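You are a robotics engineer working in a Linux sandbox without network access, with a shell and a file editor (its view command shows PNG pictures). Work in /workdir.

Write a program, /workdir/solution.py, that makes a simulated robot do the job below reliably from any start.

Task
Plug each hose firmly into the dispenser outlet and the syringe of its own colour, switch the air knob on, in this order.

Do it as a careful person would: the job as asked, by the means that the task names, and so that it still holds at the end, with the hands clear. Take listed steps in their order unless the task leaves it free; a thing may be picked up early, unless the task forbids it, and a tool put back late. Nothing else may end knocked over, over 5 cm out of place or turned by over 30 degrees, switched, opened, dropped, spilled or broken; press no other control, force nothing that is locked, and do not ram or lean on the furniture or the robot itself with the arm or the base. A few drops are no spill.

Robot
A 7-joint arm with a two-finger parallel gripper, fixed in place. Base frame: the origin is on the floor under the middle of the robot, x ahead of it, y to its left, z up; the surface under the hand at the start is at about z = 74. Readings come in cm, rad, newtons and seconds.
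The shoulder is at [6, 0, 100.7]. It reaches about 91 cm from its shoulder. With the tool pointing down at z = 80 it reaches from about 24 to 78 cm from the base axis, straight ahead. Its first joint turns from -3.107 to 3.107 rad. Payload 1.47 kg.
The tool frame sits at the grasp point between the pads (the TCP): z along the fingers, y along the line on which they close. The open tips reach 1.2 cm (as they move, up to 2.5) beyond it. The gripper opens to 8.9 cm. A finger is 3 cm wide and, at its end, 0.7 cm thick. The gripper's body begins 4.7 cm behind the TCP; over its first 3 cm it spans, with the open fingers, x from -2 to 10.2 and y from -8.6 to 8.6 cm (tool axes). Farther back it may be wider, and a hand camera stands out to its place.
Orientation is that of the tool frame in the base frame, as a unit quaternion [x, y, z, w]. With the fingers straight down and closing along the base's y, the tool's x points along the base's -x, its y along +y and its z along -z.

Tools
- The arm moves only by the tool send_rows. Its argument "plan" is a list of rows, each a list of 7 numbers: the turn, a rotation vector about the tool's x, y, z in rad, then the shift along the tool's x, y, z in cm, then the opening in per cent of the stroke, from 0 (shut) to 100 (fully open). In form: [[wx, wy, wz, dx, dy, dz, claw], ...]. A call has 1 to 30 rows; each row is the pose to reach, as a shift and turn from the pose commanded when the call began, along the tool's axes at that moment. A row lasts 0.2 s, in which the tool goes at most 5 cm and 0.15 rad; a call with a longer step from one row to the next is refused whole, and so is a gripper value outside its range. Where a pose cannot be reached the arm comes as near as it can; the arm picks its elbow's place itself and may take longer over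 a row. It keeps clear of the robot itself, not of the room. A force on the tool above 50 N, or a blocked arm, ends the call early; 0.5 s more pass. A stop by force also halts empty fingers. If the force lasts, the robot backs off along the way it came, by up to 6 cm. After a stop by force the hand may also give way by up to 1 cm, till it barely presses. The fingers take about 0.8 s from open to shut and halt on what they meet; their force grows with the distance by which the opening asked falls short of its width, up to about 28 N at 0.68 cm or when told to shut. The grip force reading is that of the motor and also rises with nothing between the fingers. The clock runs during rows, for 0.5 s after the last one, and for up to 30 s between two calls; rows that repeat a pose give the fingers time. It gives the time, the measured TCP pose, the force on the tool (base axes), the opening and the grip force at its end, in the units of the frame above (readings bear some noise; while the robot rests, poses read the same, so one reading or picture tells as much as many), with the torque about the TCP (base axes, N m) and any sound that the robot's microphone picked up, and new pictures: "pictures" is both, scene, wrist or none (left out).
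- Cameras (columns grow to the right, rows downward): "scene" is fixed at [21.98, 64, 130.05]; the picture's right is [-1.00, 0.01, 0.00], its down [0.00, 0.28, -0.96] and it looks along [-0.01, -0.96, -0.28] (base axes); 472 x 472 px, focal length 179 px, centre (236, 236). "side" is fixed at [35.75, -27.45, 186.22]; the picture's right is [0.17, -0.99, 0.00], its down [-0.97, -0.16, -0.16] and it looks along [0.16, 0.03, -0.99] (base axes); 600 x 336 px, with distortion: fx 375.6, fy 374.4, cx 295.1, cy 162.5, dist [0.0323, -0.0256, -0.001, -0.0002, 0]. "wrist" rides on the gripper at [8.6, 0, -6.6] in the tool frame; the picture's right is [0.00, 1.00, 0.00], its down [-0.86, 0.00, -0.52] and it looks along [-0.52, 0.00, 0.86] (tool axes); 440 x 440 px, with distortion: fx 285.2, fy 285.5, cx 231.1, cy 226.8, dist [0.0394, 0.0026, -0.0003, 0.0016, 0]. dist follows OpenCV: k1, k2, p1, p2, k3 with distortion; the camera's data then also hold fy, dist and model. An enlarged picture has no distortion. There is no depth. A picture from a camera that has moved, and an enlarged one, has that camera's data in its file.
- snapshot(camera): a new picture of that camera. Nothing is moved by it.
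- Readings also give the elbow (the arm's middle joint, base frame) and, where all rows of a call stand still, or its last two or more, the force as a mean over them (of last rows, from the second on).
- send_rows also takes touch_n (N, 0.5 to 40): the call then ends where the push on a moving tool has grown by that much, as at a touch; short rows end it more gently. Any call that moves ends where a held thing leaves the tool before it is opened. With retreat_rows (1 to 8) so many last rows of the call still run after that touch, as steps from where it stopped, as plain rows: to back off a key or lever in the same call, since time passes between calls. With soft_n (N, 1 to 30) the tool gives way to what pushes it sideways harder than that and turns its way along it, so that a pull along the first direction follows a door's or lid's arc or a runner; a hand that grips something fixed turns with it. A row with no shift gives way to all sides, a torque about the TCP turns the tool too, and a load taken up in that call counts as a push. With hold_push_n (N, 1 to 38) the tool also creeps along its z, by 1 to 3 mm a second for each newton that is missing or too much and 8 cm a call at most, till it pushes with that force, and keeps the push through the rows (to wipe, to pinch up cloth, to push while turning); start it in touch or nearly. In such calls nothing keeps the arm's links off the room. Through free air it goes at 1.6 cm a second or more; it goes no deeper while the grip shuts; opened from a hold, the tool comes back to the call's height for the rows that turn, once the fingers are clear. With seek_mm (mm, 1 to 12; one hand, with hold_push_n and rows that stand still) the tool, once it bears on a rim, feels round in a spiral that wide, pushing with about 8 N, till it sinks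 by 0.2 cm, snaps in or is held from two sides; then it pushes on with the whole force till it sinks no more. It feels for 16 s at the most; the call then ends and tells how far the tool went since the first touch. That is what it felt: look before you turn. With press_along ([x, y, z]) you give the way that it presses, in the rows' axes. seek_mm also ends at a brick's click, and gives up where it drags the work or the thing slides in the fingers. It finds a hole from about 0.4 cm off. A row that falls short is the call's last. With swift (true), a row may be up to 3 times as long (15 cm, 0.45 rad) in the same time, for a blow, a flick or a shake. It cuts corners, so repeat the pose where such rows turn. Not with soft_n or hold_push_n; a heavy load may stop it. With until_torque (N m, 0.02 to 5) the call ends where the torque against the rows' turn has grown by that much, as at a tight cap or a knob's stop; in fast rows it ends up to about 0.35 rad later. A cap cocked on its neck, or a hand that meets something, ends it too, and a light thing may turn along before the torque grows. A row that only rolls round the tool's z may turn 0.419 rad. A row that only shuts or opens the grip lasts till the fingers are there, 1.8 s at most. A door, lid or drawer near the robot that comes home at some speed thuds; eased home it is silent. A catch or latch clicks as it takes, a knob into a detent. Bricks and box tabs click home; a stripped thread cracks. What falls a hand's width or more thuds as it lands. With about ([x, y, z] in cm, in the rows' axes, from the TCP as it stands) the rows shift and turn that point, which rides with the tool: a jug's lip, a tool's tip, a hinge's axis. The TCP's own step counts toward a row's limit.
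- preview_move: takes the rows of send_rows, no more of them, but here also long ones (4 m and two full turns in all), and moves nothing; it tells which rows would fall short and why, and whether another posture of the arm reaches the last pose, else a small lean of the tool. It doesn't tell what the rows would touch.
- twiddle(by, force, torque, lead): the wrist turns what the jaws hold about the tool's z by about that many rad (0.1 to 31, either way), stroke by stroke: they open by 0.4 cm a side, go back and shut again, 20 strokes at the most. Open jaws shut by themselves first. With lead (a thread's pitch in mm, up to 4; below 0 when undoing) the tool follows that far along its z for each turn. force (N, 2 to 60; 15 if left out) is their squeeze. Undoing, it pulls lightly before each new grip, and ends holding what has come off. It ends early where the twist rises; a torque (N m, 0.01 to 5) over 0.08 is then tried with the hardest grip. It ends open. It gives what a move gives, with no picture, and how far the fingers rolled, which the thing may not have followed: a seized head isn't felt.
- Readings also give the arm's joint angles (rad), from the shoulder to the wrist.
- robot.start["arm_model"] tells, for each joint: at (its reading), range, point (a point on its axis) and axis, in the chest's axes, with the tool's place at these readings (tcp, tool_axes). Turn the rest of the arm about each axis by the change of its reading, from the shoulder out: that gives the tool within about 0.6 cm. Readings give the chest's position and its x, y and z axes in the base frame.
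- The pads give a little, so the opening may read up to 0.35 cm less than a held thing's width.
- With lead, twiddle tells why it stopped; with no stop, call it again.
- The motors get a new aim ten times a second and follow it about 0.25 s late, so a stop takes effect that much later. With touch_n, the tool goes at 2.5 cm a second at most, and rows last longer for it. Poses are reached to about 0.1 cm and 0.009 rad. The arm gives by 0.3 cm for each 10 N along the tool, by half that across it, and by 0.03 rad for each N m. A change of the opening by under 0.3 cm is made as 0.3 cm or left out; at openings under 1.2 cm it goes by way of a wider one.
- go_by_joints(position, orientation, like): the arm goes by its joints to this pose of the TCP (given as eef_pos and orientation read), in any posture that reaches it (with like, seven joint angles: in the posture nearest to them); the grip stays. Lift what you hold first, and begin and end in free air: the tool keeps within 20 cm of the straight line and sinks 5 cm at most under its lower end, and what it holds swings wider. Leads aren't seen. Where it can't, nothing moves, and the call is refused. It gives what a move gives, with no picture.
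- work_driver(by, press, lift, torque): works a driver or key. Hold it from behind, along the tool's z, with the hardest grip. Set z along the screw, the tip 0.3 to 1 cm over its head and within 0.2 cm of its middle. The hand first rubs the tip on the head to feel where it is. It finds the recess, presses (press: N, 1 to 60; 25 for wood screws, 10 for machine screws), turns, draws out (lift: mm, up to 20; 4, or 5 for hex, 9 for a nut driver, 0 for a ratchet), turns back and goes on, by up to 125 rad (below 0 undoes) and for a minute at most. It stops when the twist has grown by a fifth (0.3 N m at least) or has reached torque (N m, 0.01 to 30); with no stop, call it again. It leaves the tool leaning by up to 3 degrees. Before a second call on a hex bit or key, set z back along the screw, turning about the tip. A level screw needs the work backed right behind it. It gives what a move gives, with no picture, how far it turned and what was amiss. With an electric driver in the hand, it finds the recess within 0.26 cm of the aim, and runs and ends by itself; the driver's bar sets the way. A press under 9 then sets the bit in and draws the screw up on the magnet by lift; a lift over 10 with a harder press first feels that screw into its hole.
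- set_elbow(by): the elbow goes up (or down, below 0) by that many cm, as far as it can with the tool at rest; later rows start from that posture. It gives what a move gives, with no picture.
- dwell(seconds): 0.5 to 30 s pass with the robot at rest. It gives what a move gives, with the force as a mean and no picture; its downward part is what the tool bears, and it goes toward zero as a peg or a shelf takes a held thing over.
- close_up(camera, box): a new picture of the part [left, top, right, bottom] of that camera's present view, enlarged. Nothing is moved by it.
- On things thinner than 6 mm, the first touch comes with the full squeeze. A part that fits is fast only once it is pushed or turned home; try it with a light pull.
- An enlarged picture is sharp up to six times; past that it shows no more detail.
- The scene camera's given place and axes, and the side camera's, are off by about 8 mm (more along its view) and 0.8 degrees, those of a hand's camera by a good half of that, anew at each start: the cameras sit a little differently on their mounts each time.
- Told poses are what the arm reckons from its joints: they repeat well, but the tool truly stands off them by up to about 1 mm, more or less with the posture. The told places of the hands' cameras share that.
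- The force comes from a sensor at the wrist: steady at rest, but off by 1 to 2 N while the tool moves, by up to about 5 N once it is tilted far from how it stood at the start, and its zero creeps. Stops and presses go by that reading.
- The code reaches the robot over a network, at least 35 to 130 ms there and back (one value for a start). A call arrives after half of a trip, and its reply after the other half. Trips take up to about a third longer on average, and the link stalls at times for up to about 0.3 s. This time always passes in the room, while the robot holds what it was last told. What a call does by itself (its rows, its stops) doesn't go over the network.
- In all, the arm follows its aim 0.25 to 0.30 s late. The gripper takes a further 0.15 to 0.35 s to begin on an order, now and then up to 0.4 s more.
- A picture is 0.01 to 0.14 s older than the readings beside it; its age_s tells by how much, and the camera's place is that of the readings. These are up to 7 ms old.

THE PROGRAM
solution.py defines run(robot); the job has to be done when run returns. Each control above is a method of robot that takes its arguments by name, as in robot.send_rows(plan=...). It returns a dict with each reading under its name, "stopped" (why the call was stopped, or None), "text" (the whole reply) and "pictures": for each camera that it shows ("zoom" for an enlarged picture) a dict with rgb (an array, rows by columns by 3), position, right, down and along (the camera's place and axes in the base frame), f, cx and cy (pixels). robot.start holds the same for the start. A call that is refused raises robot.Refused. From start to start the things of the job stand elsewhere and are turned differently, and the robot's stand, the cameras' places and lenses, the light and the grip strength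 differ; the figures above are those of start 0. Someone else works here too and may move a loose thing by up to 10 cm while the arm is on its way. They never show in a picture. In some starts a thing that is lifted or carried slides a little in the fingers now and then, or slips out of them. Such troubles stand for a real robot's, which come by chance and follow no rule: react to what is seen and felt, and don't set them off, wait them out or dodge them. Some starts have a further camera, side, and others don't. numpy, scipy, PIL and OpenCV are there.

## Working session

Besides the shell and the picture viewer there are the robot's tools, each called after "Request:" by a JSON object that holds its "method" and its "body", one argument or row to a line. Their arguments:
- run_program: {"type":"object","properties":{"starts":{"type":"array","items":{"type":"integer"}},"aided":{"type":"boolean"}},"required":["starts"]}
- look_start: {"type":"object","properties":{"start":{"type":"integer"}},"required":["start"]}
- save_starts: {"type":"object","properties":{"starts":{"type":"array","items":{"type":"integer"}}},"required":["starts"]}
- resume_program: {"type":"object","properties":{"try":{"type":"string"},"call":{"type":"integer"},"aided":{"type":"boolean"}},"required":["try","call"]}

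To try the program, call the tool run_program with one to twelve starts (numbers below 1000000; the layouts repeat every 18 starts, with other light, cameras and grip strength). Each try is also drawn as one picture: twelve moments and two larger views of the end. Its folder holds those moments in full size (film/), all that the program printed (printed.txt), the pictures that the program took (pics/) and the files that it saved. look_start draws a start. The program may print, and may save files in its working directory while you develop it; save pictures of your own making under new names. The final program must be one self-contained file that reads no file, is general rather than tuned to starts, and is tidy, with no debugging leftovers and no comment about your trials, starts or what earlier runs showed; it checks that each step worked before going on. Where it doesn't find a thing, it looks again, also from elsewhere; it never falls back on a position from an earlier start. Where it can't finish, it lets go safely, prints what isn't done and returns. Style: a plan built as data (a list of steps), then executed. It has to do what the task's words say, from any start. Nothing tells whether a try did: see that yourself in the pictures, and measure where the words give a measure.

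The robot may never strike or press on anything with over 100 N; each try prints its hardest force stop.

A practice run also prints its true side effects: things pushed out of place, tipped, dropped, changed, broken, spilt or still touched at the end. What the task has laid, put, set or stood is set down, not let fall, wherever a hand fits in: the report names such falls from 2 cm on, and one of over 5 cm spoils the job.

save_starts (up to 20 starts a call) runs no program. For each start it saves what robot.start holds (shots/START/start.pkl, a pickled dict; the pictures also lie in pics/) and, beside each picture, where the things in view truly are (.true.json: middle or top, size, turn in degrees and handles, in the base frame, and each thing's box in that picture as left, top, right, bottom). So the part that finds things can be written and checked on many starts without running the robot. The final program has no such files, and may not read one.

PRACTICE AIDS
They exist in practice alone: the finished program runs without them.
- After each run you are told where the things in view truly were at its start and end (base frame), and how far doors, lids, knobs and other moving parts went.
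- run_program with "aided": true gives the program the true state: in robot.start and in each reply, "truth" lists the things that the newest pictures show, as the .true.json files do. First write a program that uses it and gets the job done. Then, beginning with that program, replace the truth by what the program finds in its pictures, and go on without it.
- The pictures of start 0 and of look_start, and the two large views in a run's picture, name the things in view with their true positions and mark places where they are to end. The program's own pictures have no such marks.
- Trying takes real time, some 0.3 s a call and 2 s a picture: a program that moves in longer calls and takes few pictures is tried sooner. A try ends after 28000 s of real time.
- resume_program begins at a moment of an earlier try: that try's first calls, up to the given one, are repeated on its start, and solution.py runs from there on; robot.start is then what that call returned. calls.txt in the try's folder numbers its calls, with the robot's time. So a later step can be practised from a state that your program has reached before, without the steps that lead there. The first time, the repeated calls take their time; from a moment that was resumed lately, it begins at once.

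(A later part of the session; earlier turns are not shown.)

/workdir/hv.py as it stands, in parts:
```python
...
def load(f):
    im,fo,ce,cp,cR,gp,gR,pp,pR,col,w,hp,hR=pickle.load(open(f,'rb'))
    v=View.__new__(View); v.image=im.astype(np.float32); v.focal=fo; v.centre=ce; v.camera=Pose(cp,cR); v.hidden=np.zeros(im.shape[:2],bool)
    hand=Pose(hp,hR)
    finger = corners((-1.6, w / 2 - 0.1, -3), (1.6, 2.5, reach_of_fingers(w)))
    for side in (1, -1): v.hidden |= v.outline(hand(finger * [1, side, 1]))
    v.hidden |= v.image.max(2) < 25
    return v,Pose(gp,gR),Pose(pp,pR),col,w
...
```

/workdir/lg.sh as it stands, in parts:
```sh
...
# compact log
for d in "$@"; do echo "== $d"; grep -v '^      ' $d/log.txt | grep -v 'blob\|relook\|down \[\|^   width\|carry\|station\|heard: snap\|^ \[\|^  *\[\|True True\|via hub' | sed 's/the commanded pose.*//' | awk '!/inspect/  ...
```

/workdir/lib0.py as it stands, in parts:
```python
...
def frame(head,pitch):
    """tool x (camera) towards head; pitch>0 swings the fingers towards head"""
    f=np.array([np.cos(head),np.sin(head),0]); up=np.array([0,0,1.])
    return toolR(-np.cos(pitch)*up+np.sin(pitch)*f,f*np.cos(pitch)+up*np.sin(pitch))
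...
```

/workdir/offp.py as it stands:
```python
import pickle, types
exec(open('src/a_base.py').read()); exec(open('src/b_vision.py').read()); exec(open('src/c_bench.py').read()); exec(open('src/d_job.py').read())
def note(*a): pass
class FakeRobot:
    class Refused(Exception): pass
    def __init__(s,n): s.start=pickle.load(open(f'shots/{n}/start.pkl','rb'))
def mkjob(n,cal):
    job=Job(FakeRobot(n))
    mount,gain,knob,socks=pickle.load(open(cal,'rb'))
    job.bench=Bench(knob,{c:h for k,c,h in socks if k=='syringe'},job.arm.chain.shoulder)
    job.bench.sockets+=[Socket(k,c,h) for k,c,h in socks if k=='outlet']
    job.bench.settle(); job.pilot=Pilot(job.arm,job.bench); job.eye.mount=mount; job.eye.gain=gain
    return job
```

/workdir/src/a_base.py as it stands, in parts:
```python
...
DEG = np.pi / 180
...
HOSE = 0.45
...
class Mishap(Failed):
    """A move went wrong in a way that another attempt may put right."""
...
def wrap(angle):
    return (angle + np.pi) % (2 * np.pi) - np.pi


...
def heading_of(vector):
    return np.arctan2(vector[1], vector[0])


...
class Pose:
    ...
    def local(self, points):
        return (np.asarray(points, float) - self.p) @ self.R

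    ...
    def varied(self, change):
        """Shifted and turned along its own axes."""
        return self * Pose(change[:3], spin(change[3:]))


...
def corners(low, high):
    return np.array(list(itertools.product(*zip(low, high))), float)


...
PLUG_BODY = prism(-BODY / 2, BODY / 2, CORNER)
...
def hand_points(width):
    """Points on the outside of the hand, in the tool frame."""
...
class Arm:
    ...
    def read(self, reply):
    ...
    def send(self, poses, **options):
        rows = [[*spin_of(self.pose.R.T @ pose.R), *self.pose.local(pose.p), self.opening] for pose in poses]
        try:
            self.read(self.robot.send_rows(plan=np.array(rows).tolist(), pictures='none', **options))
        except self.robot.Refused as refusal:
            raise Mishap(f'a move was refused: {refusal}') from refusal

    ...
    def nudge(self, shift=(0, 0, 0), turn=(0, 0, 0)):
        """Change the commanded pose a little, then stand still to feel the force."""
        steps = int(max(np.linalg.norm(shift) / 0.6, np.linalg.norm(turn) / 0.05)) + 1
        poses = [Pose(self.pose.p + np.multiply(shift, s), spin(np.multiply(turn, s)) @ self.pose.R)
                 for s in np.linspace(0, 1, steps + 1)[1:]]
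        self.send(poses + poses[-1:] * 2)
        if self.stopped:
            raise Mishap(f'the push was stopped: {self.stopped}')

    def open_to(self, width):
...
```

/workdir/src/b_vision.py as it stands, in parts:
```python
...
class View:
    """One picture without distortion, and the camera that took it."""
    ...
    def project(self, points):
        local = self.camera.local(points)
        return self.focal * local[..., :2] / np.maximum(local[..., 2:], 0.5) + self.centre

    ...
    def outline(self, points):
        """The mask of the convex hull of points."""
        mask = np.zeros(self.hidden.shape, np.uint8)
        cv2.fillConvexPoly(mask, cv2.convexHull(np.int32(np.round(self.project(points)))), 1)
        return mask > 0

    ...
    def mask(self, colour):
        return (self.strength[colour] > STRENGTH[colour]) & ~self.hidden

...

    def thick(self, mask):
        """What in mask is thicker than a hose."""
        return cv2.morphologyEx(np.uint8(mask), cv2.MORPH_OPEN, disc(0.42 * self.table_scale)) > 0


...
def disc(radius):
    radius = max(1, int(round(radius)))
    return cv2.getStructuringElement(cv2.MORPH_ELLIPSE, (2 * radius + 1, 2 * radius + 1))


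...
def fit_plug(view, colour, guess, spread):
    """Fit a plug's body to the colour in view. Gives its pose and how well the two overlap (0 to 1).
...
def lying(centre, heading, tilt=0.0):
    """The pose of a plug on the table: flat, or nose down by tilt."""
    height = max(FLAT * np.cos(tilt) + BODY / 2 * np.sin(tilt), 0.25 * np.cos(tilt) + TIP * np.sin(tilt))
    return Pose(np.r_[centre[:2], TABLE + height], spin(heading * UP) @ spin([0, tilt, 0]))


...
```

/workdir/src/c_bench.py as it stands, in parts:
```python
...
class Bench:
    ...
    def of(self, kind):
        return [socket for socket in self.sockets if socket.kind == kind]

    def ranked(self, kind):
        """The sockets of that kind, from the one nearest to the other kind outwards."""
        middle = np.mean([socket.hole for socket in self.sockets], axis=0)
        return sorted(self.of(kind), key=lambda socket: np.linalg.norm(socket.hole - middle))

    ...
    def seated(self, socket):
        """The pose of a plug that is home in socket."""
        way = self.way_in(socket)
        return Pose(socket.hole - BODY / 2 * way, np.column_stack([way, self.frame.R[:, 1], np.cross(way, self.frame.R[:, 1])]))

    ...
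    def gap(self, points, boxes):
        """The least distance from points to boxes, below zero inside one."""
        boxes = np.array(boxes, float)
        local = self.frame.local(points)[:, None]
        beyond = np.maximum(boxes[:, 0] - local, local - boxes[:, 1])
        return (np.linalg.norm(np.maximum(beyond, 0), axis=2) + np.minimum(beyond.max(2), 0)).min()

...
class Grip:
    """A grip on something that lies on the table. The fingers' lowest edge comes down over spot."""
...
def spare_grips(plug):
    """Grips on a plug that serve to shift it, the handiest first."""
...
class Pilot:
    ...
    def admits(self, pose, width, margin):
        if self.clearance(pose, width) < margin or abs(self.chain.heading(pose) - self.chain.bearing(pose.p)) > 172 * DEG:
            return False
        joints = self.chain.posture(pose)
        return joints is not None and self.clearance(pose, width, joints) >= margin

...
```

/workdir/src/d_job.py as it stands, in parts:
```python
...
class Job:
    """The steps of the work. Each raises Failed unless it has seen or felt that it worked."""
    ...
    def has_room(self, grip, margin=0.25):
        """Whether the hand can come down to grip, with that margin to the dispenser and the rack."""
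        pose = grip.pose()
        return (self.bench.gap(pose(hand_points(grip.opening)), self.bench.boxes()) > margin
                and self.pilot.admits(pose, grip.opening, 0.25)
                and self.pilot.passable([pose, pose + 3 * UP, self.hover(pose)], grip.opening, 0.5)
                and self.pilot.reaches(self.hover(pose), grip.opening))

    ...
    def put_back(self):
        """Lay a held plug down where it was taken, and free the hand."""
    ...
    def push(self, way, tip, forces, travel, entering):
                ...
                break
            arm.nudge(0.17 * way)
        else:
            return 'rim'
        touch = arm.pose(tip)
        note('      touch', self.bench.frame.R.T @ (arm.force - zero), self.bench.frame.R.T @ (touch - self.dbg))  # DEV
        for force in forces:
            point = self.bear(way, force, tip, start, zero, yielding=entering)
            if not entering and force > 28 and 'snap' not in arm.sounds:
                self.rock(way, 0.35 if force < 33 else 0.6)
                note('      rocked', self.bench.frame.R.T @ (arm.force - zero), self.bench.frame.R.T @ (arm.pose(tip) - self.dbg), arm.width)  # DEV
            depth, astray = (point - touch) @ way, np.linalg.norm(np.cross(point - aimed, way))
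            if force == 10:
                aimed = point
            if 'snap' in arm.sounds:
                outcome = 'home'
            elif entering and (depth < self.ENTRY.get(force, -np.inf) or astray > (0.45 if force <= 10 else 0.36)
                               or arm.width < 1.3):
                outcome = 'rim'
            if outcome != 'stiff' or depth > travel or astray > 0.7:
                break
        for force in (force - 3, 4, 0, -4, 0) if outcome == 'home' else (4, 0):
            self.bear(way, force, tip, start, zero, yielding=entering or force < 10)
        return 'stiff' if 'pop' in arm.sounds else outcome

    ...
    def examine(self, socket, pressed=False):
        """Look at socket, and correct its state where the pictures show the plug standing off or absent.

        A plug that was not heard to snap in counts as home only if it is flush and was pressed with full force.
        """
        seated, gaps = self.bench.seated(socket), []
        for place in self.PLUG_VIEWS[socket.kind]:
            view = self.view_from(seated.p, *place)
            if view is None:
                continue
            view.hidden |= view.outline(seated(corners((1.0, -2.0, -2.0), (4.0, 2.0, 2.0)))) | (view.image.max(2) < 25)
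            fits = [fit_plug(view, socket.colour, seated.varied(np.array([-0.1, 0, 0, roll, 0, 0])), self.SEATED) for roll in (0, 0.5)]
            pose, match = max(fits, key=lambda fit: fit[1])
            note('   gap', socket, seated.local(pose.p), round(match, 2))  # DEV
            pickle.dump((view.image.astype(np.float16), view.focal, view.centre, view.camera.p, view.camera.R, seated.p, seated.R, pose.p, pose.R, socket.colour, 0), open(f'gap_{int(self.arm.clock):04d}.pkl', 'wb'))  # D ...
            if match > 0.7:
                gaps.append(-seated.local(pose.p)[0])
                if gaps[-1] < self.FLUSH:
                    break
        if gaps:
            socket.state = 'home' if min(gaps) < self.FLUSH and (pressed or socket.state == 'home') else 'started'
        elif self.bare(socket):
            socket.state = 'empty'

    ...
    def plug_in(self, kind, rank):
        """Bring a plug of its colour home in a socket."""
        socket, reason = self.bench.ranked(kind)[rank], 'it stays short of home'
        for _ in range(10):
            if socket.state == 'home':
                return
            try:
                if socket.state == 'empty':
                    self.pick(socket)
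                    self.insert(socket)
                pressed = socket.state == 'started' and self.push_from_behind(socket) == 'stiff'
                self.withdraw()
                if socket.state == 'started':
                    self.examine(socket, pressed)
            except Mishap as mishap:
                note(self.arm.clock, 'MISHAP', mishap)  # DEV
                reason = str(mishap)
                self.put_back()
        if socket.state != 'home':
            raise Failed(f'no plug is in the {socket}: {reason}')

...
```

```bash
cd /workdir; grep -v "blob\|^      " runs/033_start51/log.txt | sed 's/the commanded pose.*//' | awk '/^3[0-9][0-9]\.[0-9] insert red outlet/{f=1} f' | cut -c1-190 | head -130
```

```text
368.3 insert red outlet (0, 0) home
376.8 free green syringe [-17.28 -33.21  74.76] -85 True [(np.False_, True), (np.False_, True), (np.False_, True)]
   crossings red green [-13.27 -39.45  74.77] [-16.03 -34.46  74.45] [8.54] []
   shift [-13.27 -39.45  74.77] -75 0 1.732 0.1 [-9.01  3.    0.  ] 6
   down [ 0.02 -0.01  0.04] [-0.2  0.3  0. ]
   width 1.68
   via hub
405.6 free green syringe [-17.04 -32.44  74.78] -88 True [(np.True_, True), (np.True_, True), (np.True_, True)]
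   resting 0.988 [(np.float64(0.988), 0)]
   relook [-0.05  0.11  0.04] 0.999982501466073 [] [50.5  10.11 74.79] -133.56815014979497
   resting 0.991 [(np.float64(0.991), 0)]
   down [-0.   -0.04 -0.02] [ 0.3  0.  -0.3]
   width 1.68
   inspect [-0.07  0.01 -0.  ] [ 0.   -0.04 -0.  ] 0.997 1.68 tip [-0.07  0.01  0.  ]
   carry 0 [array([-17.04, -30.77,  79.5 ]), array([-12.82, -21.25,  94.69]), array([ -6.82, -21.25,  94.69])]
   inspect [-0.01  0.01 -0.  ] [ 0.   -0.05 -0.01] 0.992 1.68 tip [-0.01  0.01  0.  ]
   ! 443.5 stopped in row 3: the force on the tool passed its limit at 50 N (the readings are from after the stop); 
443.5 MISHAP the push was stopped: stopped in row 3: the force on the tool passed its limit at 50 N (the readings are from after the stop); 
   carry 0 [array([ -6.86, -21.17,  91.21]), array([-12.86, -21.17,  91.21]), array([-17.04, -30.77,  79.81])]
   ! 444.9 stopped in row 5: the held thing left the tool; 
   put back: Mishap('the move was stopped: stopped in row 5: the held thing left the tool; 
   draw out green syringe
   shift [-14.23 -16.24  74.22] -139 0 0.45 0.1 [-6.56  1.76  0.  ] 6
   ! 482.4 stopped in row 9: the force on the tool changed by as much as was asked; 
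   down [ 0.04  0.02 -0.02] [-0.1  0.3  0. ]
   width 0.29
   draw out green syringe
   shift [-16.44 -13.94  74.22] 48 0 0.45 0.1 [-4.34  2.05  0.  ] 6
   ! 519.0 stopped in row 9: the force on the tool changed by as much as was asked; 
   down [ 0.05  0.01 -0.02] [0.1 0.2 0.4]
   width 0.0
   mishap Mishap('the fingers did not get a clean hold')
   draw out green syringe
   shift [-15.32 -15.15  74.23] 60 0 0.45 0.1 [-5.47  1.91  0.  ] 6
   ! 542.5 stopped in row 8: the force on the tool changed by as much as was asked; 
   down [0.11 0.03 0.76] [1.3 0.9 2. ]
   mishap Mishap('the fingers came down on something')
   draw out green syringe
   shift [-15.14 -15.41  74.22] -120 0 0.45 0.1 [-5.65  1.87  0.  ] 6
   ! 565.5 stopped in row 9: the force on the tool changed by as much as was asked; 
   down [-0.04  0.05 -0.01] [-0.1  0.1  0.4]
   width 0.29
   ! 573.5 stopped in row 3: the force on the tool changed by as much as was asked; 
   draw out green syringe
   shift [-16.59 -17.25  74.22] -108 0 0.45 0.1 [-4.2   1.18  0.  ] 6
   ! 600.2 stopped in row 8: the force on the tool changed by as much as was asked; 
   down [ 0.03 -0.03 -0.02] [-0.1  0.5  0. ]
   width 0.29
   ! 608.1 stopped in row 6: the force on the tool changed by as much as was asked; 
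621.1 free green syringe [ -2.77 -12.6   74.75] 9 True [(np.True_, False), (np.True_, False), (np.True_, False)]
   resting 0.588 [(np.float64(0.588), 0)]
   shift [-15.3  -14.28  74.22] -123 0 0.45 0.1 [-5.48 -0.49  0.  ] 6
   ! 636.2 stopped in row 8: the force on the tool changed by as much as was asked; 
   down [0.02 0.05 0.37] [-0.1  0.5  1.3]
   mishap Mishap('the fingers came down on something')
649.5 free green syringe [ -2.67 -12.68  74.74] 10 True [(np.True_, False), (np.True_, False), (np.True_, False)]
   resting 0.593 [(np.float64(0.608), 30)]
   shift [-15.14 -15.52  74.22] -110 0 0.45 0.1 [-5.65 -0.78  0.  ] 6
   ! 664.6 stopped in row 9: the force on the tool changed by as much as was asked; 
   down [0.01 0.01 0.01] [0.  0.4 0.7]
   width 0.0
   mishap Mishap('the fingers did not get a clean hold')
   draw out green syringe
   shift [-15.67 -16.67  74.22] -93 0 0.45 0.1 [-5.11  1.44  0.  ] 6
   ! 692.1 stopped in row 7: the force on the tool changed by as much as was asked; 
   down [0.05 0.06 1.27] [0.5 0.6 1.5]
   mishap Mishap('the fingers came down on something')
   draw out green syringe
   shift [-15.56 -16.83  74.23] 90 0 0.45 0.1 [-5.22  1.41  0.  ] 6
   ! 716.2 stopped in row 6: the force on the tool changed by as much as was asked; 
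   down [0.08 0.04 1.37] [0.2 0.5 1. ]
   mishap Mishap('the fingers came down on something')
   draw out green syringe
   shift [-15.31 -15.21  74.22] -102 0 0.45 0.1 [-5.48  1.9   0.  ] 6
   ! 741.1 stopped in row 9: the force on the tool changed by as much as was asked; 
   down [ 0.06 -0.04 -0.03] [-0.4  0.4  0.3]
   width 0.0
   mishap Mishap('the fingers did not get a clean hold')
   draw out green syringe
   shift [-16.32 -17.79  74.22] -105 0 0.45 0.1 [-4.47  1.04  0.  ] 6
   ! 770.6 stopped in row 9: the force on the tool changed by as much as was asked; 
   down [ 0.   -0.   -0.02] [-0.1  0.9  0.8]
   width 0.24
   ! 778.5 stopped in row 4: the force on the tool changed by as much as was asked; 
   draw out green syringe
   shift [-15.92 -18.42  74.22] -93 0 0.45 0.1 [-4.87  0.86  0.  ] 6
   ! 804.6 stopped in row 9: the force on the tool changed by as much as was asked; 
   down [ 0.06 -0.01  0.  ] [-0.2  0.3  0.5]
   width 0.24
   ! 812.6 stopped in row 5: the force on the tool changed by as much as was asked; 
825.2 free green syringe [ -2.73 -12.89  74.74] 5 True [(np.True_, False), (np.True_, False), (np.True_, False)]
   resting 0.698 [(np.float64(0.708), 38)]
   shift [-15.99 -18.06  74.22] 96 0 0.45 0.1 [-4.8  -1.34  0.  ] 6
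   ! 837.4 stopped in row 6: the force on the tool changed by as much as was asked; 
   down [0.12 0.04 1.78] [1.1 0.8 2.5]
   mishap Mishap('the fingers came down on something')
   draw out green syringe
   shift [-14.97 -18.52  74.22] 98 0 0.45 0.1 [-5.81  0.91  0.  ] 6
   ! 859.5 stopped in row 6: the force on the tool changed by as much as was asked; 
   down [0.06 0.06 1.34] [0.6 0.5 1.8]
   mishap Mishap('the fingers came down on something')
862.2 FAILED plug the first syringe the green plug could not be laid free
869.0 free red syringe [ -8.73 -34.84  74.77] -92 True [(np.True_, False), (np.True_, False), (np.True_, False)]
   resting 0.941 [(np.float64(0.977), 18)]
869.0 FAILED plug the second syringe the red hose cannot be reached
882.7 free yellow syringe [-26.19 -39.32  74.74] -93 True [(np.True_, True), (np.True_, True), (np.True_, True)]
   resting 0.993 [(np.float64(0.993), 0)]
   relook [-0.16  0.11  0.03] 0.9999775374615942 [] [48.8  -1.18 74.78] -140.17977717545847
   resting 0.993 [(np.float64(0.993), 0)]
   down [ 0.05  0.01 -0.04] [ 0.3  0.2 -0.6]
   width 1.68
   inspect [-0.05  0.   -0.  ] [ 0.   -0.03  0.  ] 0.995 1.68 tip [-0.05  0.    0.  ]
   carry 21 [array([-26.02, -37.51,  79.5 ]), array([-19.41, -30.87,  84.12]), array([-12.79, -34.24,  94.73]), array([ -6.79, -34.24,  94.73])]
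   inspect [-0.    0.01 -0.  ] [ 0.   -0.05 -0.  ] 0.991 1.68 tip [-0.    0.01  0.  ]
   ! 921.3 None ['heard: snap']
927.7 insert yellow syringe (0, 0) home
   gap red syringe [0.26 0.17 0.19] 0.0
   gap red syringe [-0.04  0.1  -0.05] 0.0
   gap red syringe [ 1.13  0.06 -0.04] 0.0
   gap yellow syringe [0.07 0.03 0.07] 0.99
   gap green syringe [-1.01  0.24 -0.02] 0.52
   gap green syringe [-1.15  0.24 -0.03] 0.49
   gap green syringe [-0.85  0.17  0.01] 0.54
   gap red outlet [ 0.04 -0.04  0.  ] 1.0
   gap yellow outlet [-0.02  0.   -0.01] 1.0
   gap green outlet [-0.21 -0.03 -0.  ] 0.99
   draw out green syringe
992.5 FAILED check all plugs the green hose cannot be reached
995.8 FAILED switch the air on the air stays off, for no plug is home in the red syringe, green syringe
```

```bash
cd /workdir && grep -v "blob\|^      " runs/033_start46/log.txt | sed 's/the commanded pose.*//' | grep -v "^   width\|down \[\|relook" | cut -c1-190 | tail -75
```

```text
   resting 0.984 [(np.float64(0.984), 0)]
   inspect [ 0.08  0.04 -0.  ] [-0.   -0.01 -0.04] 0.993 1.68 tip [0.08 0.03 0.  ]
   carry 0 [array([-23.72,   0.54,  79.5 ]), array([-16.56,  -2.38,  83.75]), array([-10.56,  -2.38,  80.75])]
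   inspect [ 0.08  0.04 -0.  ] [-0.   -0.02 -0.01] 0.939 1.48 tip [0.08 0.04 0.  ]
   inspect [-0.09  0.03 -0.38] [26.57 -0.2  -0.13] 0.994 1.48 tip [-0.09  0.03 -0.37]
   inspect [-0.11  0.03 -0.43] [26.35 -0.11 -0.1 ] 0.996 1.48 tip [-0.11  0.03 -0.42]
   inspect [-0.1   0.02 -0.41] [-33.14  -0.17   0.22] 0.995 1.48 tip [-0.1   0.03 -0.41]
254.6 insert yellow outlet (0, 0) stiff
   ferrule 0.75
   ! 274.3 None ['heard: snap']
280.6 behind yellow outlet home
290.4 free red outlet [-20.73  14.98  74.78] 96 True [(np.True_, True)]
   resting 0.994 [(np.float64(0.994), 0)]
   resting 0.992 [(np.float64(0.992), 0)]
   inspect [ 0.02  0.04 -0.  ] [ 0.   -0.02 -0.01] 0.994 1.68 tip [0.02 0.04 0.  ]
   carry 0 [array([-20.65,  13.95,  79.5 ]), array([-16.43,   3.38,  83.77]), array([-10.43,   3.38,  80.77])]
   inspect [ 0.2 -0.  -0. ] [ 0.   -0.03  0.01] 0.93 1.48 tip [ 0.2 -0.   0. ]
   inspect [-0.01  0.   -0.49] [26.32 -0.38 -0.47] 0.989 1.48 tip [-0.01 -0.02 -0.48]
   inspect [-0.06  0.   -0.6 ] [25.46 -0.25 -0.47] 0.994 1.48 tip [-0.06 -0.02 -0.59]
   inspect [-0.03 -0.02 -0.54] [-33.38  -0.17   0.05] 0.99 1.48 tip [-0.03 -0.01 -0.53]
309.9 MISHAP the plug has slid too far in the fingers
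   carry 0 [array([-10.44,   3.37,  80.82]), array([-16.44,   3.37,  83.82]), array([-20.65,  13.95,  79.84])]
   ! 321.2 stopped in row 8: the force on the tool changed by as much as was asked; 
330.6 free red outlet [-20.27  15.09  74.77] 94 True [(np.True_, True)]
   resting 0.993 [(np.float64(0.993), 0)]
   resting 0.99 [(np.float64(0.99), 0)]
   inspect [ 0.01  0.04 -0.  ] [-0.   -0.02 -0.03] 0.995 1.68 tip [0.01 0.04 0.  ]
   carry 0 [array([-20.23,  14.  ,  79.5 ]), array([-16.45,   3.38,  83.8 ]), array([-10.45,   3.38,  80.8 ])]
   inspect [-0.02  0.05 -0.  ] [ 0.   -0.03 -0.01] 0.988 1.68 tip [-0.02  0.05  0.  ]
   ! 367.0 None ['heard: snap']
373.3 insert red outlet (0, 0) home
382.5 free green syringe [-17.68 -37.56  74.8 ] -65 True [(np.True_, False), (np.True_, True), (np.True_, True)]
   crossings red green [-15.27 -33.28  74.78] [-21.2   -8.49  74.45] [] [26.03]
   resting 0.987 [(np.float64(0.987), 0)]
   via hub
   resting 0.99 [(np.float64(0.99), 0)]
   inspect [-0.03  0.04  0.  ] [-0.   -0.   -0.01] 0.998 1.68 tip [-0.03  0.04  0.  ]
   carry 0 [array([-18.3, -36.3,  79.5]), array([-12.77, -21.41,  94.79]), array([ -6.77, -21.41,  94.79])]
   inspect [-0.    0.05 -0.  ] [-0.   -0.01 -0.  ] 0.991 1.68 tip [-0.    0.05  0.  ]
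428.1 insert green syringe (0, 0) stiff
   ferrule 0.72
   ! 443.4 stopped in row 3: the force on the tool passed its limit at 50 N (the readings are from after the stop); 
443.4 MISHAP the push was stopped: stopped in row 3: the force on the tool passed its limit at 50 N (the readings are from after the stop); 
   ferrule 0.33
   ferrule 0.75
   ! 483.9 stopped in row 3: the force on the tool passed its limit at 51 N (the readings are from after the stop); 
   ! 486.9 stopped in row 3: the force on the tool passed its limit at 53 N (the readings are from after the stop); 
490.0 behind green syringe stiff
   gap green syringe [-0.    0.06  0.03] 0.99
511.1 free red syringe [-15.27 -33.3   74.78] -84 True [(np.True_, False), (np.True_, False), (np.True_, True)]
   resting 0.987 [(np.float64(0.987), 0)]
   resting 0.989 [(np.float64(0.989), 0)]
   inspect [-0.    0.05 -0.  ] [ 0.    0.04 -0.  ] 0.993 1.68 tip [-0.    0.05 -0.  ]
   carry 0 [array([-15.38, -31.96,  79.5 ]), array([-12.78, -27.86,  94.65]), array([ -6.78, -27.86,  94.65])]
   inspect [-0.01  0.08 -0.  ] [0.  0.1 0. ] 0.975 1.68 tip [-0.01  0.08 -0.  ]
   ! 549.3 None ['heard: snap']
555.6 insert red syringe (0, 0) home
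   via hub
576.8 free yellow syringe [-24.14 -41.22  74.78] -91 True [(np.True_, True), (np.True_, True), (np.True_, True)]
   resting 0.991 [(np.float64(0.991), 0)]
   resting 0.99 [(np.float64(0.99), 0)]
   inspect [ 0.01  0.04 -0.  ] [-0.    0.    0.01] 0.998 1.68 tip [ 0.01  0.04 -0.  ]
   carry 21 [array([-24.1 , -39.76,  79.5 ]), array([-18.38, -32.02,  84.19]), array([-12.66, -34.29,  94.87]), array([ -6.66, -34.29,  94.87])]
   inspect [-0.02  0.12 -0.  ] [ 0.   -0.    0.02] 0.982 1.65 tip [-0.02  0.12 -0.  ]
   ! 614.1 None ['heard: snap']
620.2 insert yellow syringe (0, 0) home
   gap red syringe [0.06 0.02 0.05] 0.98
   gap yellow syringe [ 0.05 -0.13  0.02] 0.99
   gap green syringe [-0.    0.05  0.03] 0.99
   gap red outlet [ 0.05  0.02 -0.  ] 0.99
   gap yellow outlet [ 0.04 -0.02 -0.  ] 1.0
   gap green outlet [ 0.06 -0.07 -0.  ] 1.0
   knob width 3.15 [-0.58 -0.65  0.31] 89.9398341708707
   turned [0.03, -0.16, 0.49] [-1.2 -0.8  0.3] None
   left -0.3070266420061094
```

```bash
cd /workdir && awk '/^405.6/,/^443.5/' runs/033_start51/log.txt | grep "^      \|!" | cut -c1-150; echo; awk '/^382.5/,/^490.0/' runs/033_start46/log.txt | grep "^      \|!\|ferrule\|insert" | cut -c1-150; cat snaps.py
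```

```text
      touch [-0.65  0.94  2.97] [ 0.01  0.06 -0.1 ]
      5 [0.87 0.65 3.85] [ 0.02  0.07 -0.18] 1.68
      10 [ 0.45 -1.23  8.35] [ 0.03  0.06 -0.28] 1.68
      14 [ 0.76  0.18 12.61] [ 0.02  0.04 -0.43] 1.68
      18 [-0.09 -0.34 16.98] [ 0.01  0.03 -0.48] 1.68
      22 [ 0.09  0.39 20.72] [ 0.02  0.05 -0.54] 1.68
   ! 443.5 stopped in row 3: the force on the tool passed its limit at 50 N (the readings are from after the stop); the commanded pose is now the meas

      touch [-2.95  0.31  3.61] [ 0.03  0.05 -0.21]
      5 [0.   1.42 4.76] [ 0.01  0.06 -0.23] 1.68
      10 [ 0.41 -0.58  8.16] [-0.    0.05 -0.33] 1.68
      14 [ 1.1  -0.8  12.53] [ 0.01  0.03 -0.39] 1.68
      18 [ 1.53 -0.01 15.27] [ 0.01  0.07 -0.51] 1.68
      22 [-0.09 -0.43 21.45] [ 0.    0.02 -0.58] 1.68
      25 [-0.19  0.3  24.48] [-0.    0.02 -0.62] 1.68
      28 [-0.38 -0.21 27.08] [ 0.    0.06 -0.64] 1.68
      31 [ 0.05 -0.31 27.56] [-0.09  0.   -0.97] 1.68
      4 [ 1.21 -0.46  4.57] [-0.1   0.   -0.98] 1.68
      0 [ 0.64 -0.33 -1.12] [-0.1   0.01 -0.97] 1.68
428.1 insert green syringe (0, 0) stiff
   ferrule 0.72
      touch [-1.43  0.52  3.31] [-0.01 -0.01  0.  ]
      8 [-1.42  0.93  8.83] [ 0.01 -0.02  0.  ] 0.72
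      15 [-0.76 -0.29 13.54] [ 0.   -0.01  0.  ] 0.72
      22 [-0.27 -0.52 22.46] [ 0.01 -0.02 -0.03] 0.72
      27 [ 0.14 -1.04 25.43] [-0.   -0.01 -0.09] 0.72
   ! 443.4 stopped in row 3: the force on the tool passed its limit at 50 N (the readings are from after the stop); the commanded pose is now the meas
   ferrule 0.33
   ferrule 0.75
      touch [-0.58  0.24  2.37] [ 0.   -0.01 -0.  ]
      8 [0.25 0.74 7.6 ] [ 0.   -0.01 -0.  ] 0.75
      15 [-1.    0.29 16.18] [ 0.02 -0.02 -0.01] 0.75
      22 [ 0.14  0.12 20.9 ] [ 0.02 -0.04 -0.01] 0.75
      27 [-1.56  0.05 28.38] [-0.01 -0.03 -0.02] 0.75
      31 [-2.63  0.17 31.67] [-0.02 -0.03 -0.02] 0.75
      rocked [-2.98  1.34 30.86] [-0.12  0.08 -0.06] 0.75
      35 [-7.74  1.96 37.07] [-0.15  0.05 -0.06] 0.75
      rocked [-5.58  2.5  36.26] [-0.13  0.04 -0.14] 0.8
      38 [-9.97  4.23 39.88] [-0.15  0.07 -0.14] 0.8
      rocked [-7.96  3.47 36.11] [-0.15  0.05 -0.3 ] 0.88
      41 [-10.72   4.45  41.83] [-0.1   0.04 -0.43] 0.93
   ! 483.9 stopped in row 3: the force on the tool passed its limit at 51 N (the readings are from after the stop); the commanded pose is now the meas
      rocked [-5.8   0.93  5.47] [-0.08  0.01 -0.4 ] 0.93
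      44 [-6.96  2.19 45.  ] [ 0.05  0.05 -0.4 ] 0.93
   ! 486.9 stopped in row 3: the force on the tool passed its limit at 53 N (the readings are from after the stop); the commanded pose is now the meas
      rocked [-4.7   1.13  5.07] [ 0.02  0.03 -0.38] 0.93
      4 [ 2.29 -0.59  1.99] [ 0.02  0.04 -0.37] 0.93
      0 [ 0.69 -0.55 -0.02] [-0.    0.04 -0.37] 0.93
import glob,re,sys
for f in sorted(sum([glob.glob(a+'/log.txt') for a in sys.argv[1:]],[])):
    out=[];seq=[];snap=None;peak=0
    for l in open(f):
        m=re.match(r'\s{6}(-?\d+) \[\s*(\S+)\s+(\S+)\s+(\S+?)\s*\] \[\s*(\S+)\s+(\S+)\s+(\S+?)\s*\] (\S+)',l)
        if 'touch [' in l: seq=[];snap=None
        if 'snap' in l: snap=len(seq)
        if m: seq.append([float(x) for x in m.groups()])
        m=re.match(r'[\d.]+ (insert|behind) (\w+) (\w+) .*?(\w+)$',l)
        if m:
            k=1 if m[3]=='outlet' else 3
            pk=max([abs(s[k]) for s in (seq[:snap+1] if snap is not None else seq)],default=0)
            out.append(f"{'' if m[1]=='insert' else 'B'}{m[3][0]}{m[2][0]}:{m[4][0]}{pk:.0f}")
            seq=[]
    print(f[5:-8],' '.join(out))
```

```bash
cd /workdir && python snaps.py 'runs/0[23][0239]_*' | tail -130 | cut -c1-150
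```

```text
020_start2 og:h22 oy:s24 Boy:h19 or:h21 sg:s30 Bsg:h19 sr:r15 sr:r29 sy:s28 Bsy:h26
020_start7 og:h19 oy:h26 or:h15 sg:s25 Bsg:h27 sy:h21 sr:h21
022_start22 og:h19 oy:h20 or:h29 sg:h18 sr:h19 sy:h25
022_start27 og:h27 oy:h23 or:h19 sg:h24 sr:s25 Bsr:h27 sy:h17
022_start29 og:h22 oy:h26 or:h23 sg:h24 sr:s26 Bsr:h26 sy:h17
022_start31 og:s15 Bog:h13 oy:h22 or:h26 sg:s25 Bsg:h26 sr:h21
023_start18 og:h23 oy:h23 or:s22 Bor:h19 sg:h25 sr:h17 sy:s27 Bsy:r0
023_start19 og:h29 oy:h20 or:h22 sg:h21 sr:h20 sy:h21
023_start20 og:h20 oy:s28 Boy:h33 or:s30 Bor:h26 sg:h21 sr:h17 sy:s27 Bsy:h26
023_start21 og:s17 Bog:s38 Bog:h36 oy:h19 or:s28 Bor:h33 sg:h21 sr:h17 sy:h24
023_start23 og:s29 Bog:h20 oy:h27 or:s16 Bor:h34 sg:h17 sr:h20 sy:s27 Bsy:h26
023_start49 og:h15 oy:h22 or:h20 sg:s25 Bsg:h26 sr:h18
029_start49 sr:h17 sy:h22
030_start25 og:h23 oy:h28 or:h21 sg:h17 sr:h25 sy:h17
030_start26 og:h23 oy:r4 oy:s28 Boy:h30 or:h24 sg:h16 sr:s26 Bsr:h27 sy:h25
030_start28 og:r13 og:s16 Bog:h29 oy:r15 oy:s16 Boy:h24 or:h20 sg:h20 sr:h21 sy:h21
030_start30 og:h20 oy:h30 or:h20 sg:h17 sr:s28 Bsr:h27 sy:h21
030_start32 og:h19 oy:h19 or:h30 sg:h28 sr:h20 sy:h16
030_start33 og:h30 oy:h23 or:h24 sg:h17 sr:r14 sr:r14 sr:r14 sr:r14 sr:r14 sr:r13 sr:r14 sr:r14 sy:h21 sr:r14 sr:r15 sr:r14 sr:r18 sr:r15 sr:r14 sr:r1
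030_start34 og:h25 oy:h24 or:h27 sg:s27 Bsg:h21 sr:h18 sy:s29 Bsy:h27
030_start35 og:h26 oy:h15 or:h19 sg:h24 sr:s30 Bsr:h20 sy:h17
032_start33 
033_start46 og:s16 Bog:h18 oy:s14 Boy:h30 or:h24 sg:s28 Bsg:s45 sr:h21 sy:h17
033_start51 og:h23 oy:h23 or:h30 sy:h24
```

```bash
cd /workdir && grep "passed its limit" runs/033_start*/log.txt | cut -c1-420; grep -n " 44[0-5]\.[0-9] s" runs/033_start51/calls.txt; diff <(sed -n '/def bear/,/def insert/p' src_v3/d_job.py) <(sed -n '/def bear/,/def insert/p' src/d_job.py) && echo same; for d in runs/030_start33 runs/030_start35 runs/030_start32; do grep -B3 -A3 "heard: snap" $d/log.txt | cut -c1-100 | tail -23; done
```

```text
runs/033_start46/log.txt:   ! 443.4 stopped in row 3: the force on the tool passed its limit at 50 N (the readings are from after the stop); the commanded pose is now the measured one ['heard: snap']
runs/033_start46/log.txt:443.4 MISHAP the push was stopped: stopped in row 3: the force on the tool passed its limit at 50 N (the readings are from after the stop); the commanded pose is now the measured one
runs/033_start46/log.txt:   ! 483.9 stopped in row 3: the force on the tool passed its limit at 51 N (the readings are from after the stop); the commanded pose is now the measured one []
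runs/033_start46/log.txt:   ! 486.9 stopped in row 3: the force on the tool passed its limit at 53 N (the readings are from after the stop); the commanded pose is now the measured one []
runs/033_start51/log.txt:   ! 443.5 stopped in row 3: the force on the tool passed its limit at 50 N (the readings are from after the stop); the commanded pose is now the measured one ['heard: snap']
runs/033_start51/log.txt:443.5 MISHAP the push was stopped: stopped in row 3: the force on the tool passed its limit at 50 N (the readings are from after the stop); the commanded pose is now the measured one
262:262 440.1 s send_rows
263:263 441.3 s send_rows
264:264 442.4 s send_rows
265:265 443.5 s send_rows
266:266 444.9 s send_rows
same
      18 [-15.13   0.3   -1.23] [ 0.46 -0.07  0.05] 1.67
      22 [-19.59   0.25  -1.7 ] [ 0.52 -0.06  0.04] 1.67
      25 [-23.84   0.2    0.01] [ 0.58 -0.08  0.04] 1.67
   ! 373.3 None ['heard: snap']
      28 [-17.92   0.91  -4.87] [ 0.98 -0.05  0.09] 1.67
      25 [-25.48  -0.27   0.36] [ 1.   -0.04  0.08] 1.67
      4 [-7.44  0.13  2.17] [ 1.   -0.05  0.08] 1.67
--
      10 [ 1.54 -0.01  7.83] [ 0.01 -0.07 -0.3 ] 1.67
      14 [ 0.97 -0.76 11.56] [ 0.01 -0.07 -0.42] 1.67
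      18 [ 0.45  0.04 16.81] [ 0.   -0.06 -0.53] 1.67
   ! 425.7 None ['heard: snap']
      22 [ 3.57 -2.25 14.5 ] [-0.06 -0.09 -0.97] 1.67
      19 [-0.85  0.08 19.71] [-0.06 -0.09 -0.97] 1.67
      4 [ 1.56 -0.36  4.15] [-0.04 -0.1  -0.97] 1.67
--
      14 [ 1.12 -0.09 11.82] [ 0.01  0.   -0.42] 1.67
      18 [ 0.13 -0.54 17.14] [ 0.01 -0.02 -0.49] 1.67
      22 [ 0.57 -0.23 20.53] [ 0.01 -0.03 -0.53] 1.67
   ! 1111.8 None ['heard: snap']
      25 [ 2.91 -2.08 18.13] [-0.06 -0.01 -1.03] 1.67
      22 [ 0.26 -0.4  21.56] [-0.05 -0.02 -1.04] 1.67
      4 [ 0.62 -0.35  5.39] [-0.03 -0.03 -1.04] 1.67
      18 [ 0.33 -0.31 17.56] [-0.02 -0.04 -0.52] 1.67
      22 [ 0.53 -0.9  21.22] [-0.02 -0.02 -0.56] 1.67
      25 [-0.39  0.36 24.22] [-0.02 -0.02 -0.61] 1.67
   ! 426.5 None ['heard: snap']
      28 [ 0.86 -0.31 22.94] [-0.11 -0.06 -1.04] 1.67
      25 [ 1.59 -0.25 24.46] [-0.12 -0.05 -1.04] 1.67
      4 [-0.41  0.42  5.06] [-0.1  -0.05 -1.03] 1.67
--
      touch [-0.48  0.28  1.9 ] [0.   0.01 0.  ]
      8 [-1.03  0.89  9.02] [ 0.   -0.01  0.  ] 0.84
      15 [-0.47 -0.1  14.53] [ 0.01 -0.01  0.  ] 0.84
   ! 515.1 None ['heard: snap']
      22 [ 0.24 -0.17 19.55] [-0.03 -0.   -0.19] 0.84
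      19 [-0.13  0.02 19.2 ] [-0.08 -0.01 -0.19] 0.84
      4 [-0.25 -0.65  4.37] [-0.07 -0.01 -0.19] 0.84
--
      10 [ 1.22 -0.35  7.37] [-0.03  0.02 -0.29] 1.71
      14 [ 1.27 -0.54 11.07] [-0.03  0.01 -0.42] 1.71
      18 [-0.23 -0.9  16.71] [-0.02  0.02 -0.52] 1.71
   ! 576.2 None ['heard: snap']
      22 [ 2.85 -0.97 15.38] [-0.01  0.   -0.94] 1.67
      19 [ 0.78 -0.93 17.98] [-0.02 -0.02 -0.94] 1.67
      4 [0.76 0.27 5.14] [-0.03 -0.02 -0.95] 1.67
      22 [ 0.98 -0.16 20.88] [ 0.03 -0.04 -0.47] 1.68
      25 [-0.71  0.53 24.73] [ 0.03 -0.03 -0.52] 1.68
      28 [-0.32 -0.16 27.9 ] [ 0.02 -0.03 -0.56] 1.68
   ! 368.5 None ['heard: snap']
      31 [ 2.12 -2.04 24.17] [-0.05 -0.04 -1.02] 1.68
      28 [ 1.92 -0.27 28.15] [-0.04 -0.04 -1.01] 1.68
      4 [-0.91  0.48  4.48] [-0.03 -0.05 -1.01] 1.68
--
      14 [ 1.24 -0.98 11.89] [-0.03 -0.05 -0.44] 1.68
      18 [-0.42 -0.42 16.36] [-0.01 -0.03 -0.53] 1.68
      22 [ 1.   -0.59 20.46] [-0.03 -0.03 -0.57] 1.68
   ! 432.8 None ['heard: snap']
      25 [ 1.63 -1.21 18.87] [-0.05 -0.01 -1.01] 1.68
      22 [ 1.16 -0.75 21.23] [-0.06 -0.02 -1.02] 1.68
      4 [ 0.79 -0.53  5.59] [-0.06 -0.03 -1.02] 1.68
--
      10 [ 0.56 -0.3   7.78] [-0.01 -0.01 -0.32] 1.68
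      14 [-0.22  0.06 11.78] [-0.02 -0.03 -0.46] 1.68
      18 [ 1.85 -1.07 15.94] [ 0.02 -0.01 -0.53] 1.68
   ! 498.5 None ['heard: snap']
      22 [ 1.98 -1.58 16.01] [-0.03 -0.01 -0.99] 1.68
      19 [ 0.88 -0.73 18.44] [-0.02 -0.02 -0.99] 1.68
      4 [-0.32  0.01  4.66] [-0.03 -0.02 -0.99] 1.68
```

```bash
cd /workdir && ls runs/033_start51/gap_*; cat > gv.py <<'E'
import sys
exec(open('offp.py').read())
tiles=[]
for f in sys.argv[1:]:
    im,fo,ce,cp,cR,gp,gR,pp,pR,col,w=pickle.load(open(f,'rb'))
    v=View.__new__(View); v.image=im.astype(np.float32); v.focal=fo; v.centre=ce; v.camera=Pose(cp,cR); v.hidden=np.zeros(im.shape[:2],bool)
    a=np.uint8(np.clip(v.image*1.3,0,255))[:,:,::-1].copy(); m=cv2.cvtColor(np.uint8(v.mask(col))*200,cv2.COLOR_GRAY2BGR)
    for i in (a,m):
        cv2.polylines(i,[cv2.convexHull(np.int32(v.project(Pose(gp,gR)(PLUG_BODY))))],True,(255,255,0),1)
        cv2.polylines(i,[cv2.convexHull(np.int32(v.project(Pose(pp,pR)(PLUG_BODY))))],True,(255,0,255),1)
    tiles.append(np.vstack([cv2.resize(a,(330,330)),cv2.resize(m,(330,330))]))
cv2.imwrite('m.png',np.hstack(tiles))
E
python gv.py $(ls runs/033_start51/gap_* | sed -n '5,7p;10p')
```

```text
runs/033_start51/gap_0932.pkl
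runs/033_start51/gap_0934.pkl
runs/033_start51/gap_0937.pkl
runs/033_start51/gap_0941.pkl
runs/033_start51/gap_0943.pkl
runs/033_start51/gap_0946.pkl
runs/033_start51/gap_0950.pkl
runs/033_start51/gap_0961.pkl
runs/033_start51/gap_0966.pkl
runs/033_start51/gap_0971.pkl
```

View /workdir/m.png

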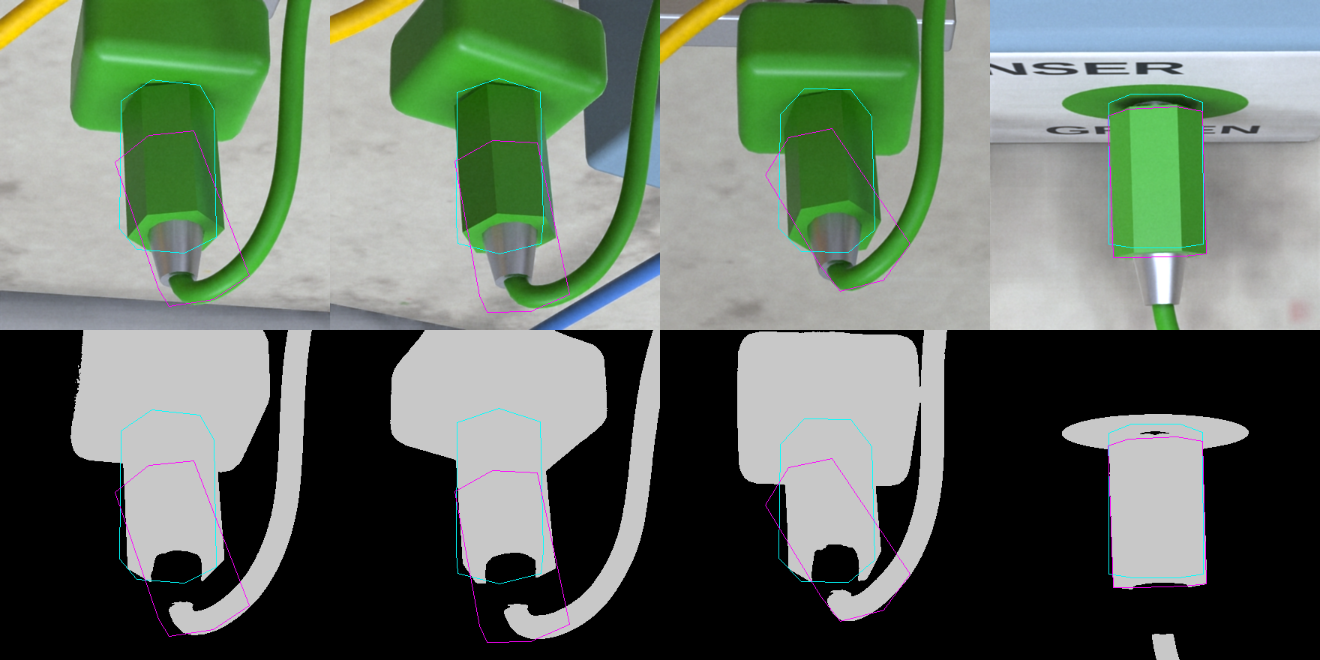

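```bash
cd /workdir && python - <<'E'
def sub(f,a,b):
    s=open(f).read(); assert s.count(a)==1,(f,a,s.count(a)); open(f,'w').write(s.replace(a,b))
V='src/b_vision.py'; B='src/c_bench.py'; J='src/d_job.py'; A='src/a_base.py'
sub(A,'''        self.send(poses + poses[-1:] * 2)
        if self.stopped:
            raise Mishap(f'the push was stopped: {self.stopped}')
''','''        self.send(poses + poses[-1:] * 2)
''')
sub(V,'''    def thick(self, mask):
        """What in mask is thicker than a hose."""
        return cv2.morphologyEx(np.uint8(mask), cv2.MORPH_OPEN, disc(0.42 * self.table_scale)) > 0
''','''    def thick(self, mask, scale=None):
        """What in mask is thicker than a hose, on the table or at that scale."""
        return cv2.morphologyEx(np.uint8(mask), cv2.MORPH_OPEN, disc(0.42 * (scale or self.table_scale))) > 0

    def hide_hose(self, colour, point):
        """Blank out the hose of that colour round a plug at point."""
        mask, scale = self.mask(colour), self.scale(point)
        self.hidden |= (cv2.dilate(np.uint8(mask), disc(2)) > cv2.dilate(np.uint8(self.thick(mask, scale)), disc(0.4 * scale)))
''')
sub(J,'''            view.hidden |= view.outline(seated(corners((1.0''','''            view.hide_hose(socket.colour, seated.p)
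            view.hidden |= view.outline(seated(corners((1.0''')
sub(J,'''            if not entering and force > 28 and 'snap' not in arm.sounds:''','''            if not entering and force > 28 and 'snap' not in arm.sounds and not arm.stopped:''')
sub(J,'''            if outcome != 'stiff' or depth > travel or astray > 0.7:
                break
        for force in (force - 3, 4, 0, -4, 0) if outcome == 'home' else (4, 0):''','''            if outcome != 'stiff' or depth > travel or astray > 0.7 or arm.stopped:
                break
        for force in (force - 3, 4, 0, -4, 0) if outcome == 'home' else (4, 0):''')
sub(J,'''                reason = str(mishap)
                self.put_back()
''','''                reason, was_there = str(mishap), np.linalg.norm(self.arm.pose.p - socket.hole) < 9
                self.put_back()
                if was_there:
                    self.examine(socket)
''')
E
cat > t40.py <<'E'
import glob
exec(open('offp.py').read())
rows=[]
for f in sorted(glob.glob('runs/0[23][0239]_*/gap_*.pkl')):
    im,fo,ce,cp,cR,gp,gR,pp,pR,col,w=pickle.load(open(f,'rb')); seated=Pose(gp,gR); out=[]
    for hide in (0,1):
        v=View.__new__(View); v.image=im.astype(np.float32); v.focal=fo; v.centre=ce; v.camera=Pose(cp,cR); v.hidden=np.zeros(im.shape[:2],bool)
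        if hide: v.hide_hose(col,seated.p)
        v.hidden |= v.outline(seated(corners((1.0, -2.0, -2.0), (4.0, 2.0, 2.0)))) | (v.image.max(2) < 25)
        pose,m=max([fit_plug(v,col,seated.varied(np.array([-0.1,0,0,r,0,0])),Job.SEATED) for r in (0,.5)],key=lambda x:x[1])
        out+= [-seated.local(pose.p)[0],m]
    rows.append(out)
    if abs(out[0]-out[2])>0.04 or abs(out[1]-out[3])>0.05: print(f,col,np.round(out,2))
rows=np.array(rows); print(len(rows), np.percentile(rows[rows[:,3]>0.7,2],[0,5,50,95,100]))
E
python t40.py
```

```text
Still running in the background as job /tmp/bash_jobs.1000/5549e4c1326b (pid 8140).
```

```bash
cd /workdir && cat > t41.py <<'E'
exec(open('offp.py').read())
job=mkjob(15,'runs/033_start51/cal.pkl'); b=job.bench
for s in b.of('outlet')+b.ranked('syringe')[:1]: s.state='home'
for u,v,h in [(-8.7,-34.8,-92),(-8.9,-31,-92),(-9.2,-27,-85),(-10,-30,-100),(-10.5,-25,-90),(-8,-38,-80)]:
    plug=lying(b.frame([u,v,0]),b.heading+h*DEG); heading=heading_of(plug.R[:,0])
    old=[g for g in spare_grips(plug) if job.has_room(g)]
    new=[]
    for flip,pitch,skew in itertools.product((0,np.pi),(25,40,52),(30,-30,45,-45)):
        g=Grip(plug.p,heading+flip+skew*DEG,pitch*DEG,opening=2.7+abs(skew)/30,height=HOSE+0.06)
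        if job.has_room(g): new.append((round(flip/DEG),pitch,skew))
    print(u,v,h,len(old),[(round(g.pitch/DEG),round(wrap(g.heading-heading)/DEG)) for g in old[:3]],new)
E
python t41.py
```

```text
-8.7 -34.8 -92 0 [] []
-8.9 -31 -92 0 [] []
-9.2 -27 -85 0 [] []
-10 -30 -100 0 [] []
-10.5 -25 -90 0 [] []
-8 -38 -80 0 [] []
```

```bash
cd /workdir && cat /tmp/bash_jobs.1000/5549e4c1326b/stdout; ls runs/0[23][0239]_*/gap_*.pkl | wc -l; cat > t41.py <<'E'
exec(open('offp.py').read())
job=mkjob(15,'runs/033_start51/cal.pkl'); b=job.bench; P=job.pilot
print(np.round(np.array(b.rack),1).tolist(), np.round(np.array(b.columns),1).tolist())
for u,v,h in [(-8.7,-34.8,-92),(-10.5,-25,-90)]:
    plug=lying(b.frame([u,v,0]),b.heading+h*DEG); heading=heading_of(plug.R[:,0])
    for flip,pitch,skew in [(0,40,30),(0,40,45),(0,52,45),(0,52,60),(0,40,60),(0,25,60),(0,40,90)]:
        g=Grip(plug.p,heading+flip+skew*DEG,pitch*DEG,opening=2.7+abs(skew)/30,height=HOSE+0.06)
        pts=g.pose()(hand_points(g.opening))
        print(u,v,pitch,skew,[round(b.gap(pts,[x]),1) for x in b.rack+b.columns],P.admits(g.pose(),g.opening,0.25))
E
python t41.py
```

```text
166
[[[-8.4, -36.7, 0.0], [-1.6, -17.4, 74.4]], [[-5.8, -38.9, 0.0], [-3.2, -15.3, 74.7]], [[-3.3, -36.7, 0.0], [-2.1, -17.4, 83.6]]] [[[-6.2, -29.1, 0.0], [-3.4, -25.7, 88.5]], [[-6.2, -35.6, 0.0], [-3.4, -32.2, 88.5]], [[-6.2, -22.6, 0.0], [-3.4, -19.2, 88.4]]]
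-8.7 -34.8 40 30 [np.float64(0.1), np.float64(0.6), np.float64(0.4), np.float64(-0.7), np.float64(-1.1), np.float64(2.7)] False
-8.7 -34.8 40 45 [np.float64(0.2), np.float64(0.7), np.float64(1.2), np.float64(-0.3), np.float64(-1.1), np.float64(4.2)] False
-8.7 -34.8 52 45 [np.float64(0.1), np.float64(0.8), np.float64(2.1), np.float64(-0.3), np.float64(-0.8), np.float64(4.0)] False
-8.7 -34.8 52 60 [np.float64(0.2), np.float64(1.1), np.float64(2.3), np.float64(0.6), np.float64(-0.6), np.float64(5.2)] False
-8.7 -34.8 40 60 [np.float64(0.2), np.float64(0.9), np.float64(1.9), np.float64(-0.0), np.float64(-1.1), np.float64(5.2)] False
-8.7 -34.8 25 60 [np.float64(0.2), np.float64(0.7), np.float64(1.1), np.float64(-0.2), np.float64(-1.4), np.float64(5.2)] False
-8.7 -34.8 40 90 [np.float64(0.5), np.float64(2.0), np.float64(3.2), np.float64(1.8), np.float64(-0.6), np.float64(6.0)] False
-10.5 -25 40 30 [np.float64(0.1), np.float64(2.1), np.float64(2.3), np.float64(0.3), np.float64(3.4), np.float64(-0.6)] False
-10.5 -25 40 45 [np.float64(0.2), np.float64(2.1), np.float64(3.2), np.float64(-0.2), np.float64(3.2), np.float64(0.3)] False
-10.5 -25 52 45 [np.float64(0.2), np.float64(2.4), np.float64(4.0), np.float64(1.8), np.float64(6.3), np.float64(1.2)] False
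-10.5 -25 52 60 [np.float64(0.7), np.float64(2.7), np.float64(4.2), np.float64(2.5), np.float64(5.7), np.float64(1.4)] True
-10.5 -25 40 60 [np.float64(0.7), np.float64(2.3), np.float64(3.8), np.float64(0.4), np.float64(2.9), np.float64(1.2)] True
-10.5 -25 25 60 [np.float64(0.7), np.float64(1.5), np.float64(2.5), np.float64(-1.3), np.float64(0.9), np.float64(0.2)] False
-10.5 -25 40 90 [np.float64(1.8), np.float64(3.3), np.float64(5.1), np.float64(0.3), np.float64(4.2), np.float64(0.3)] True
```

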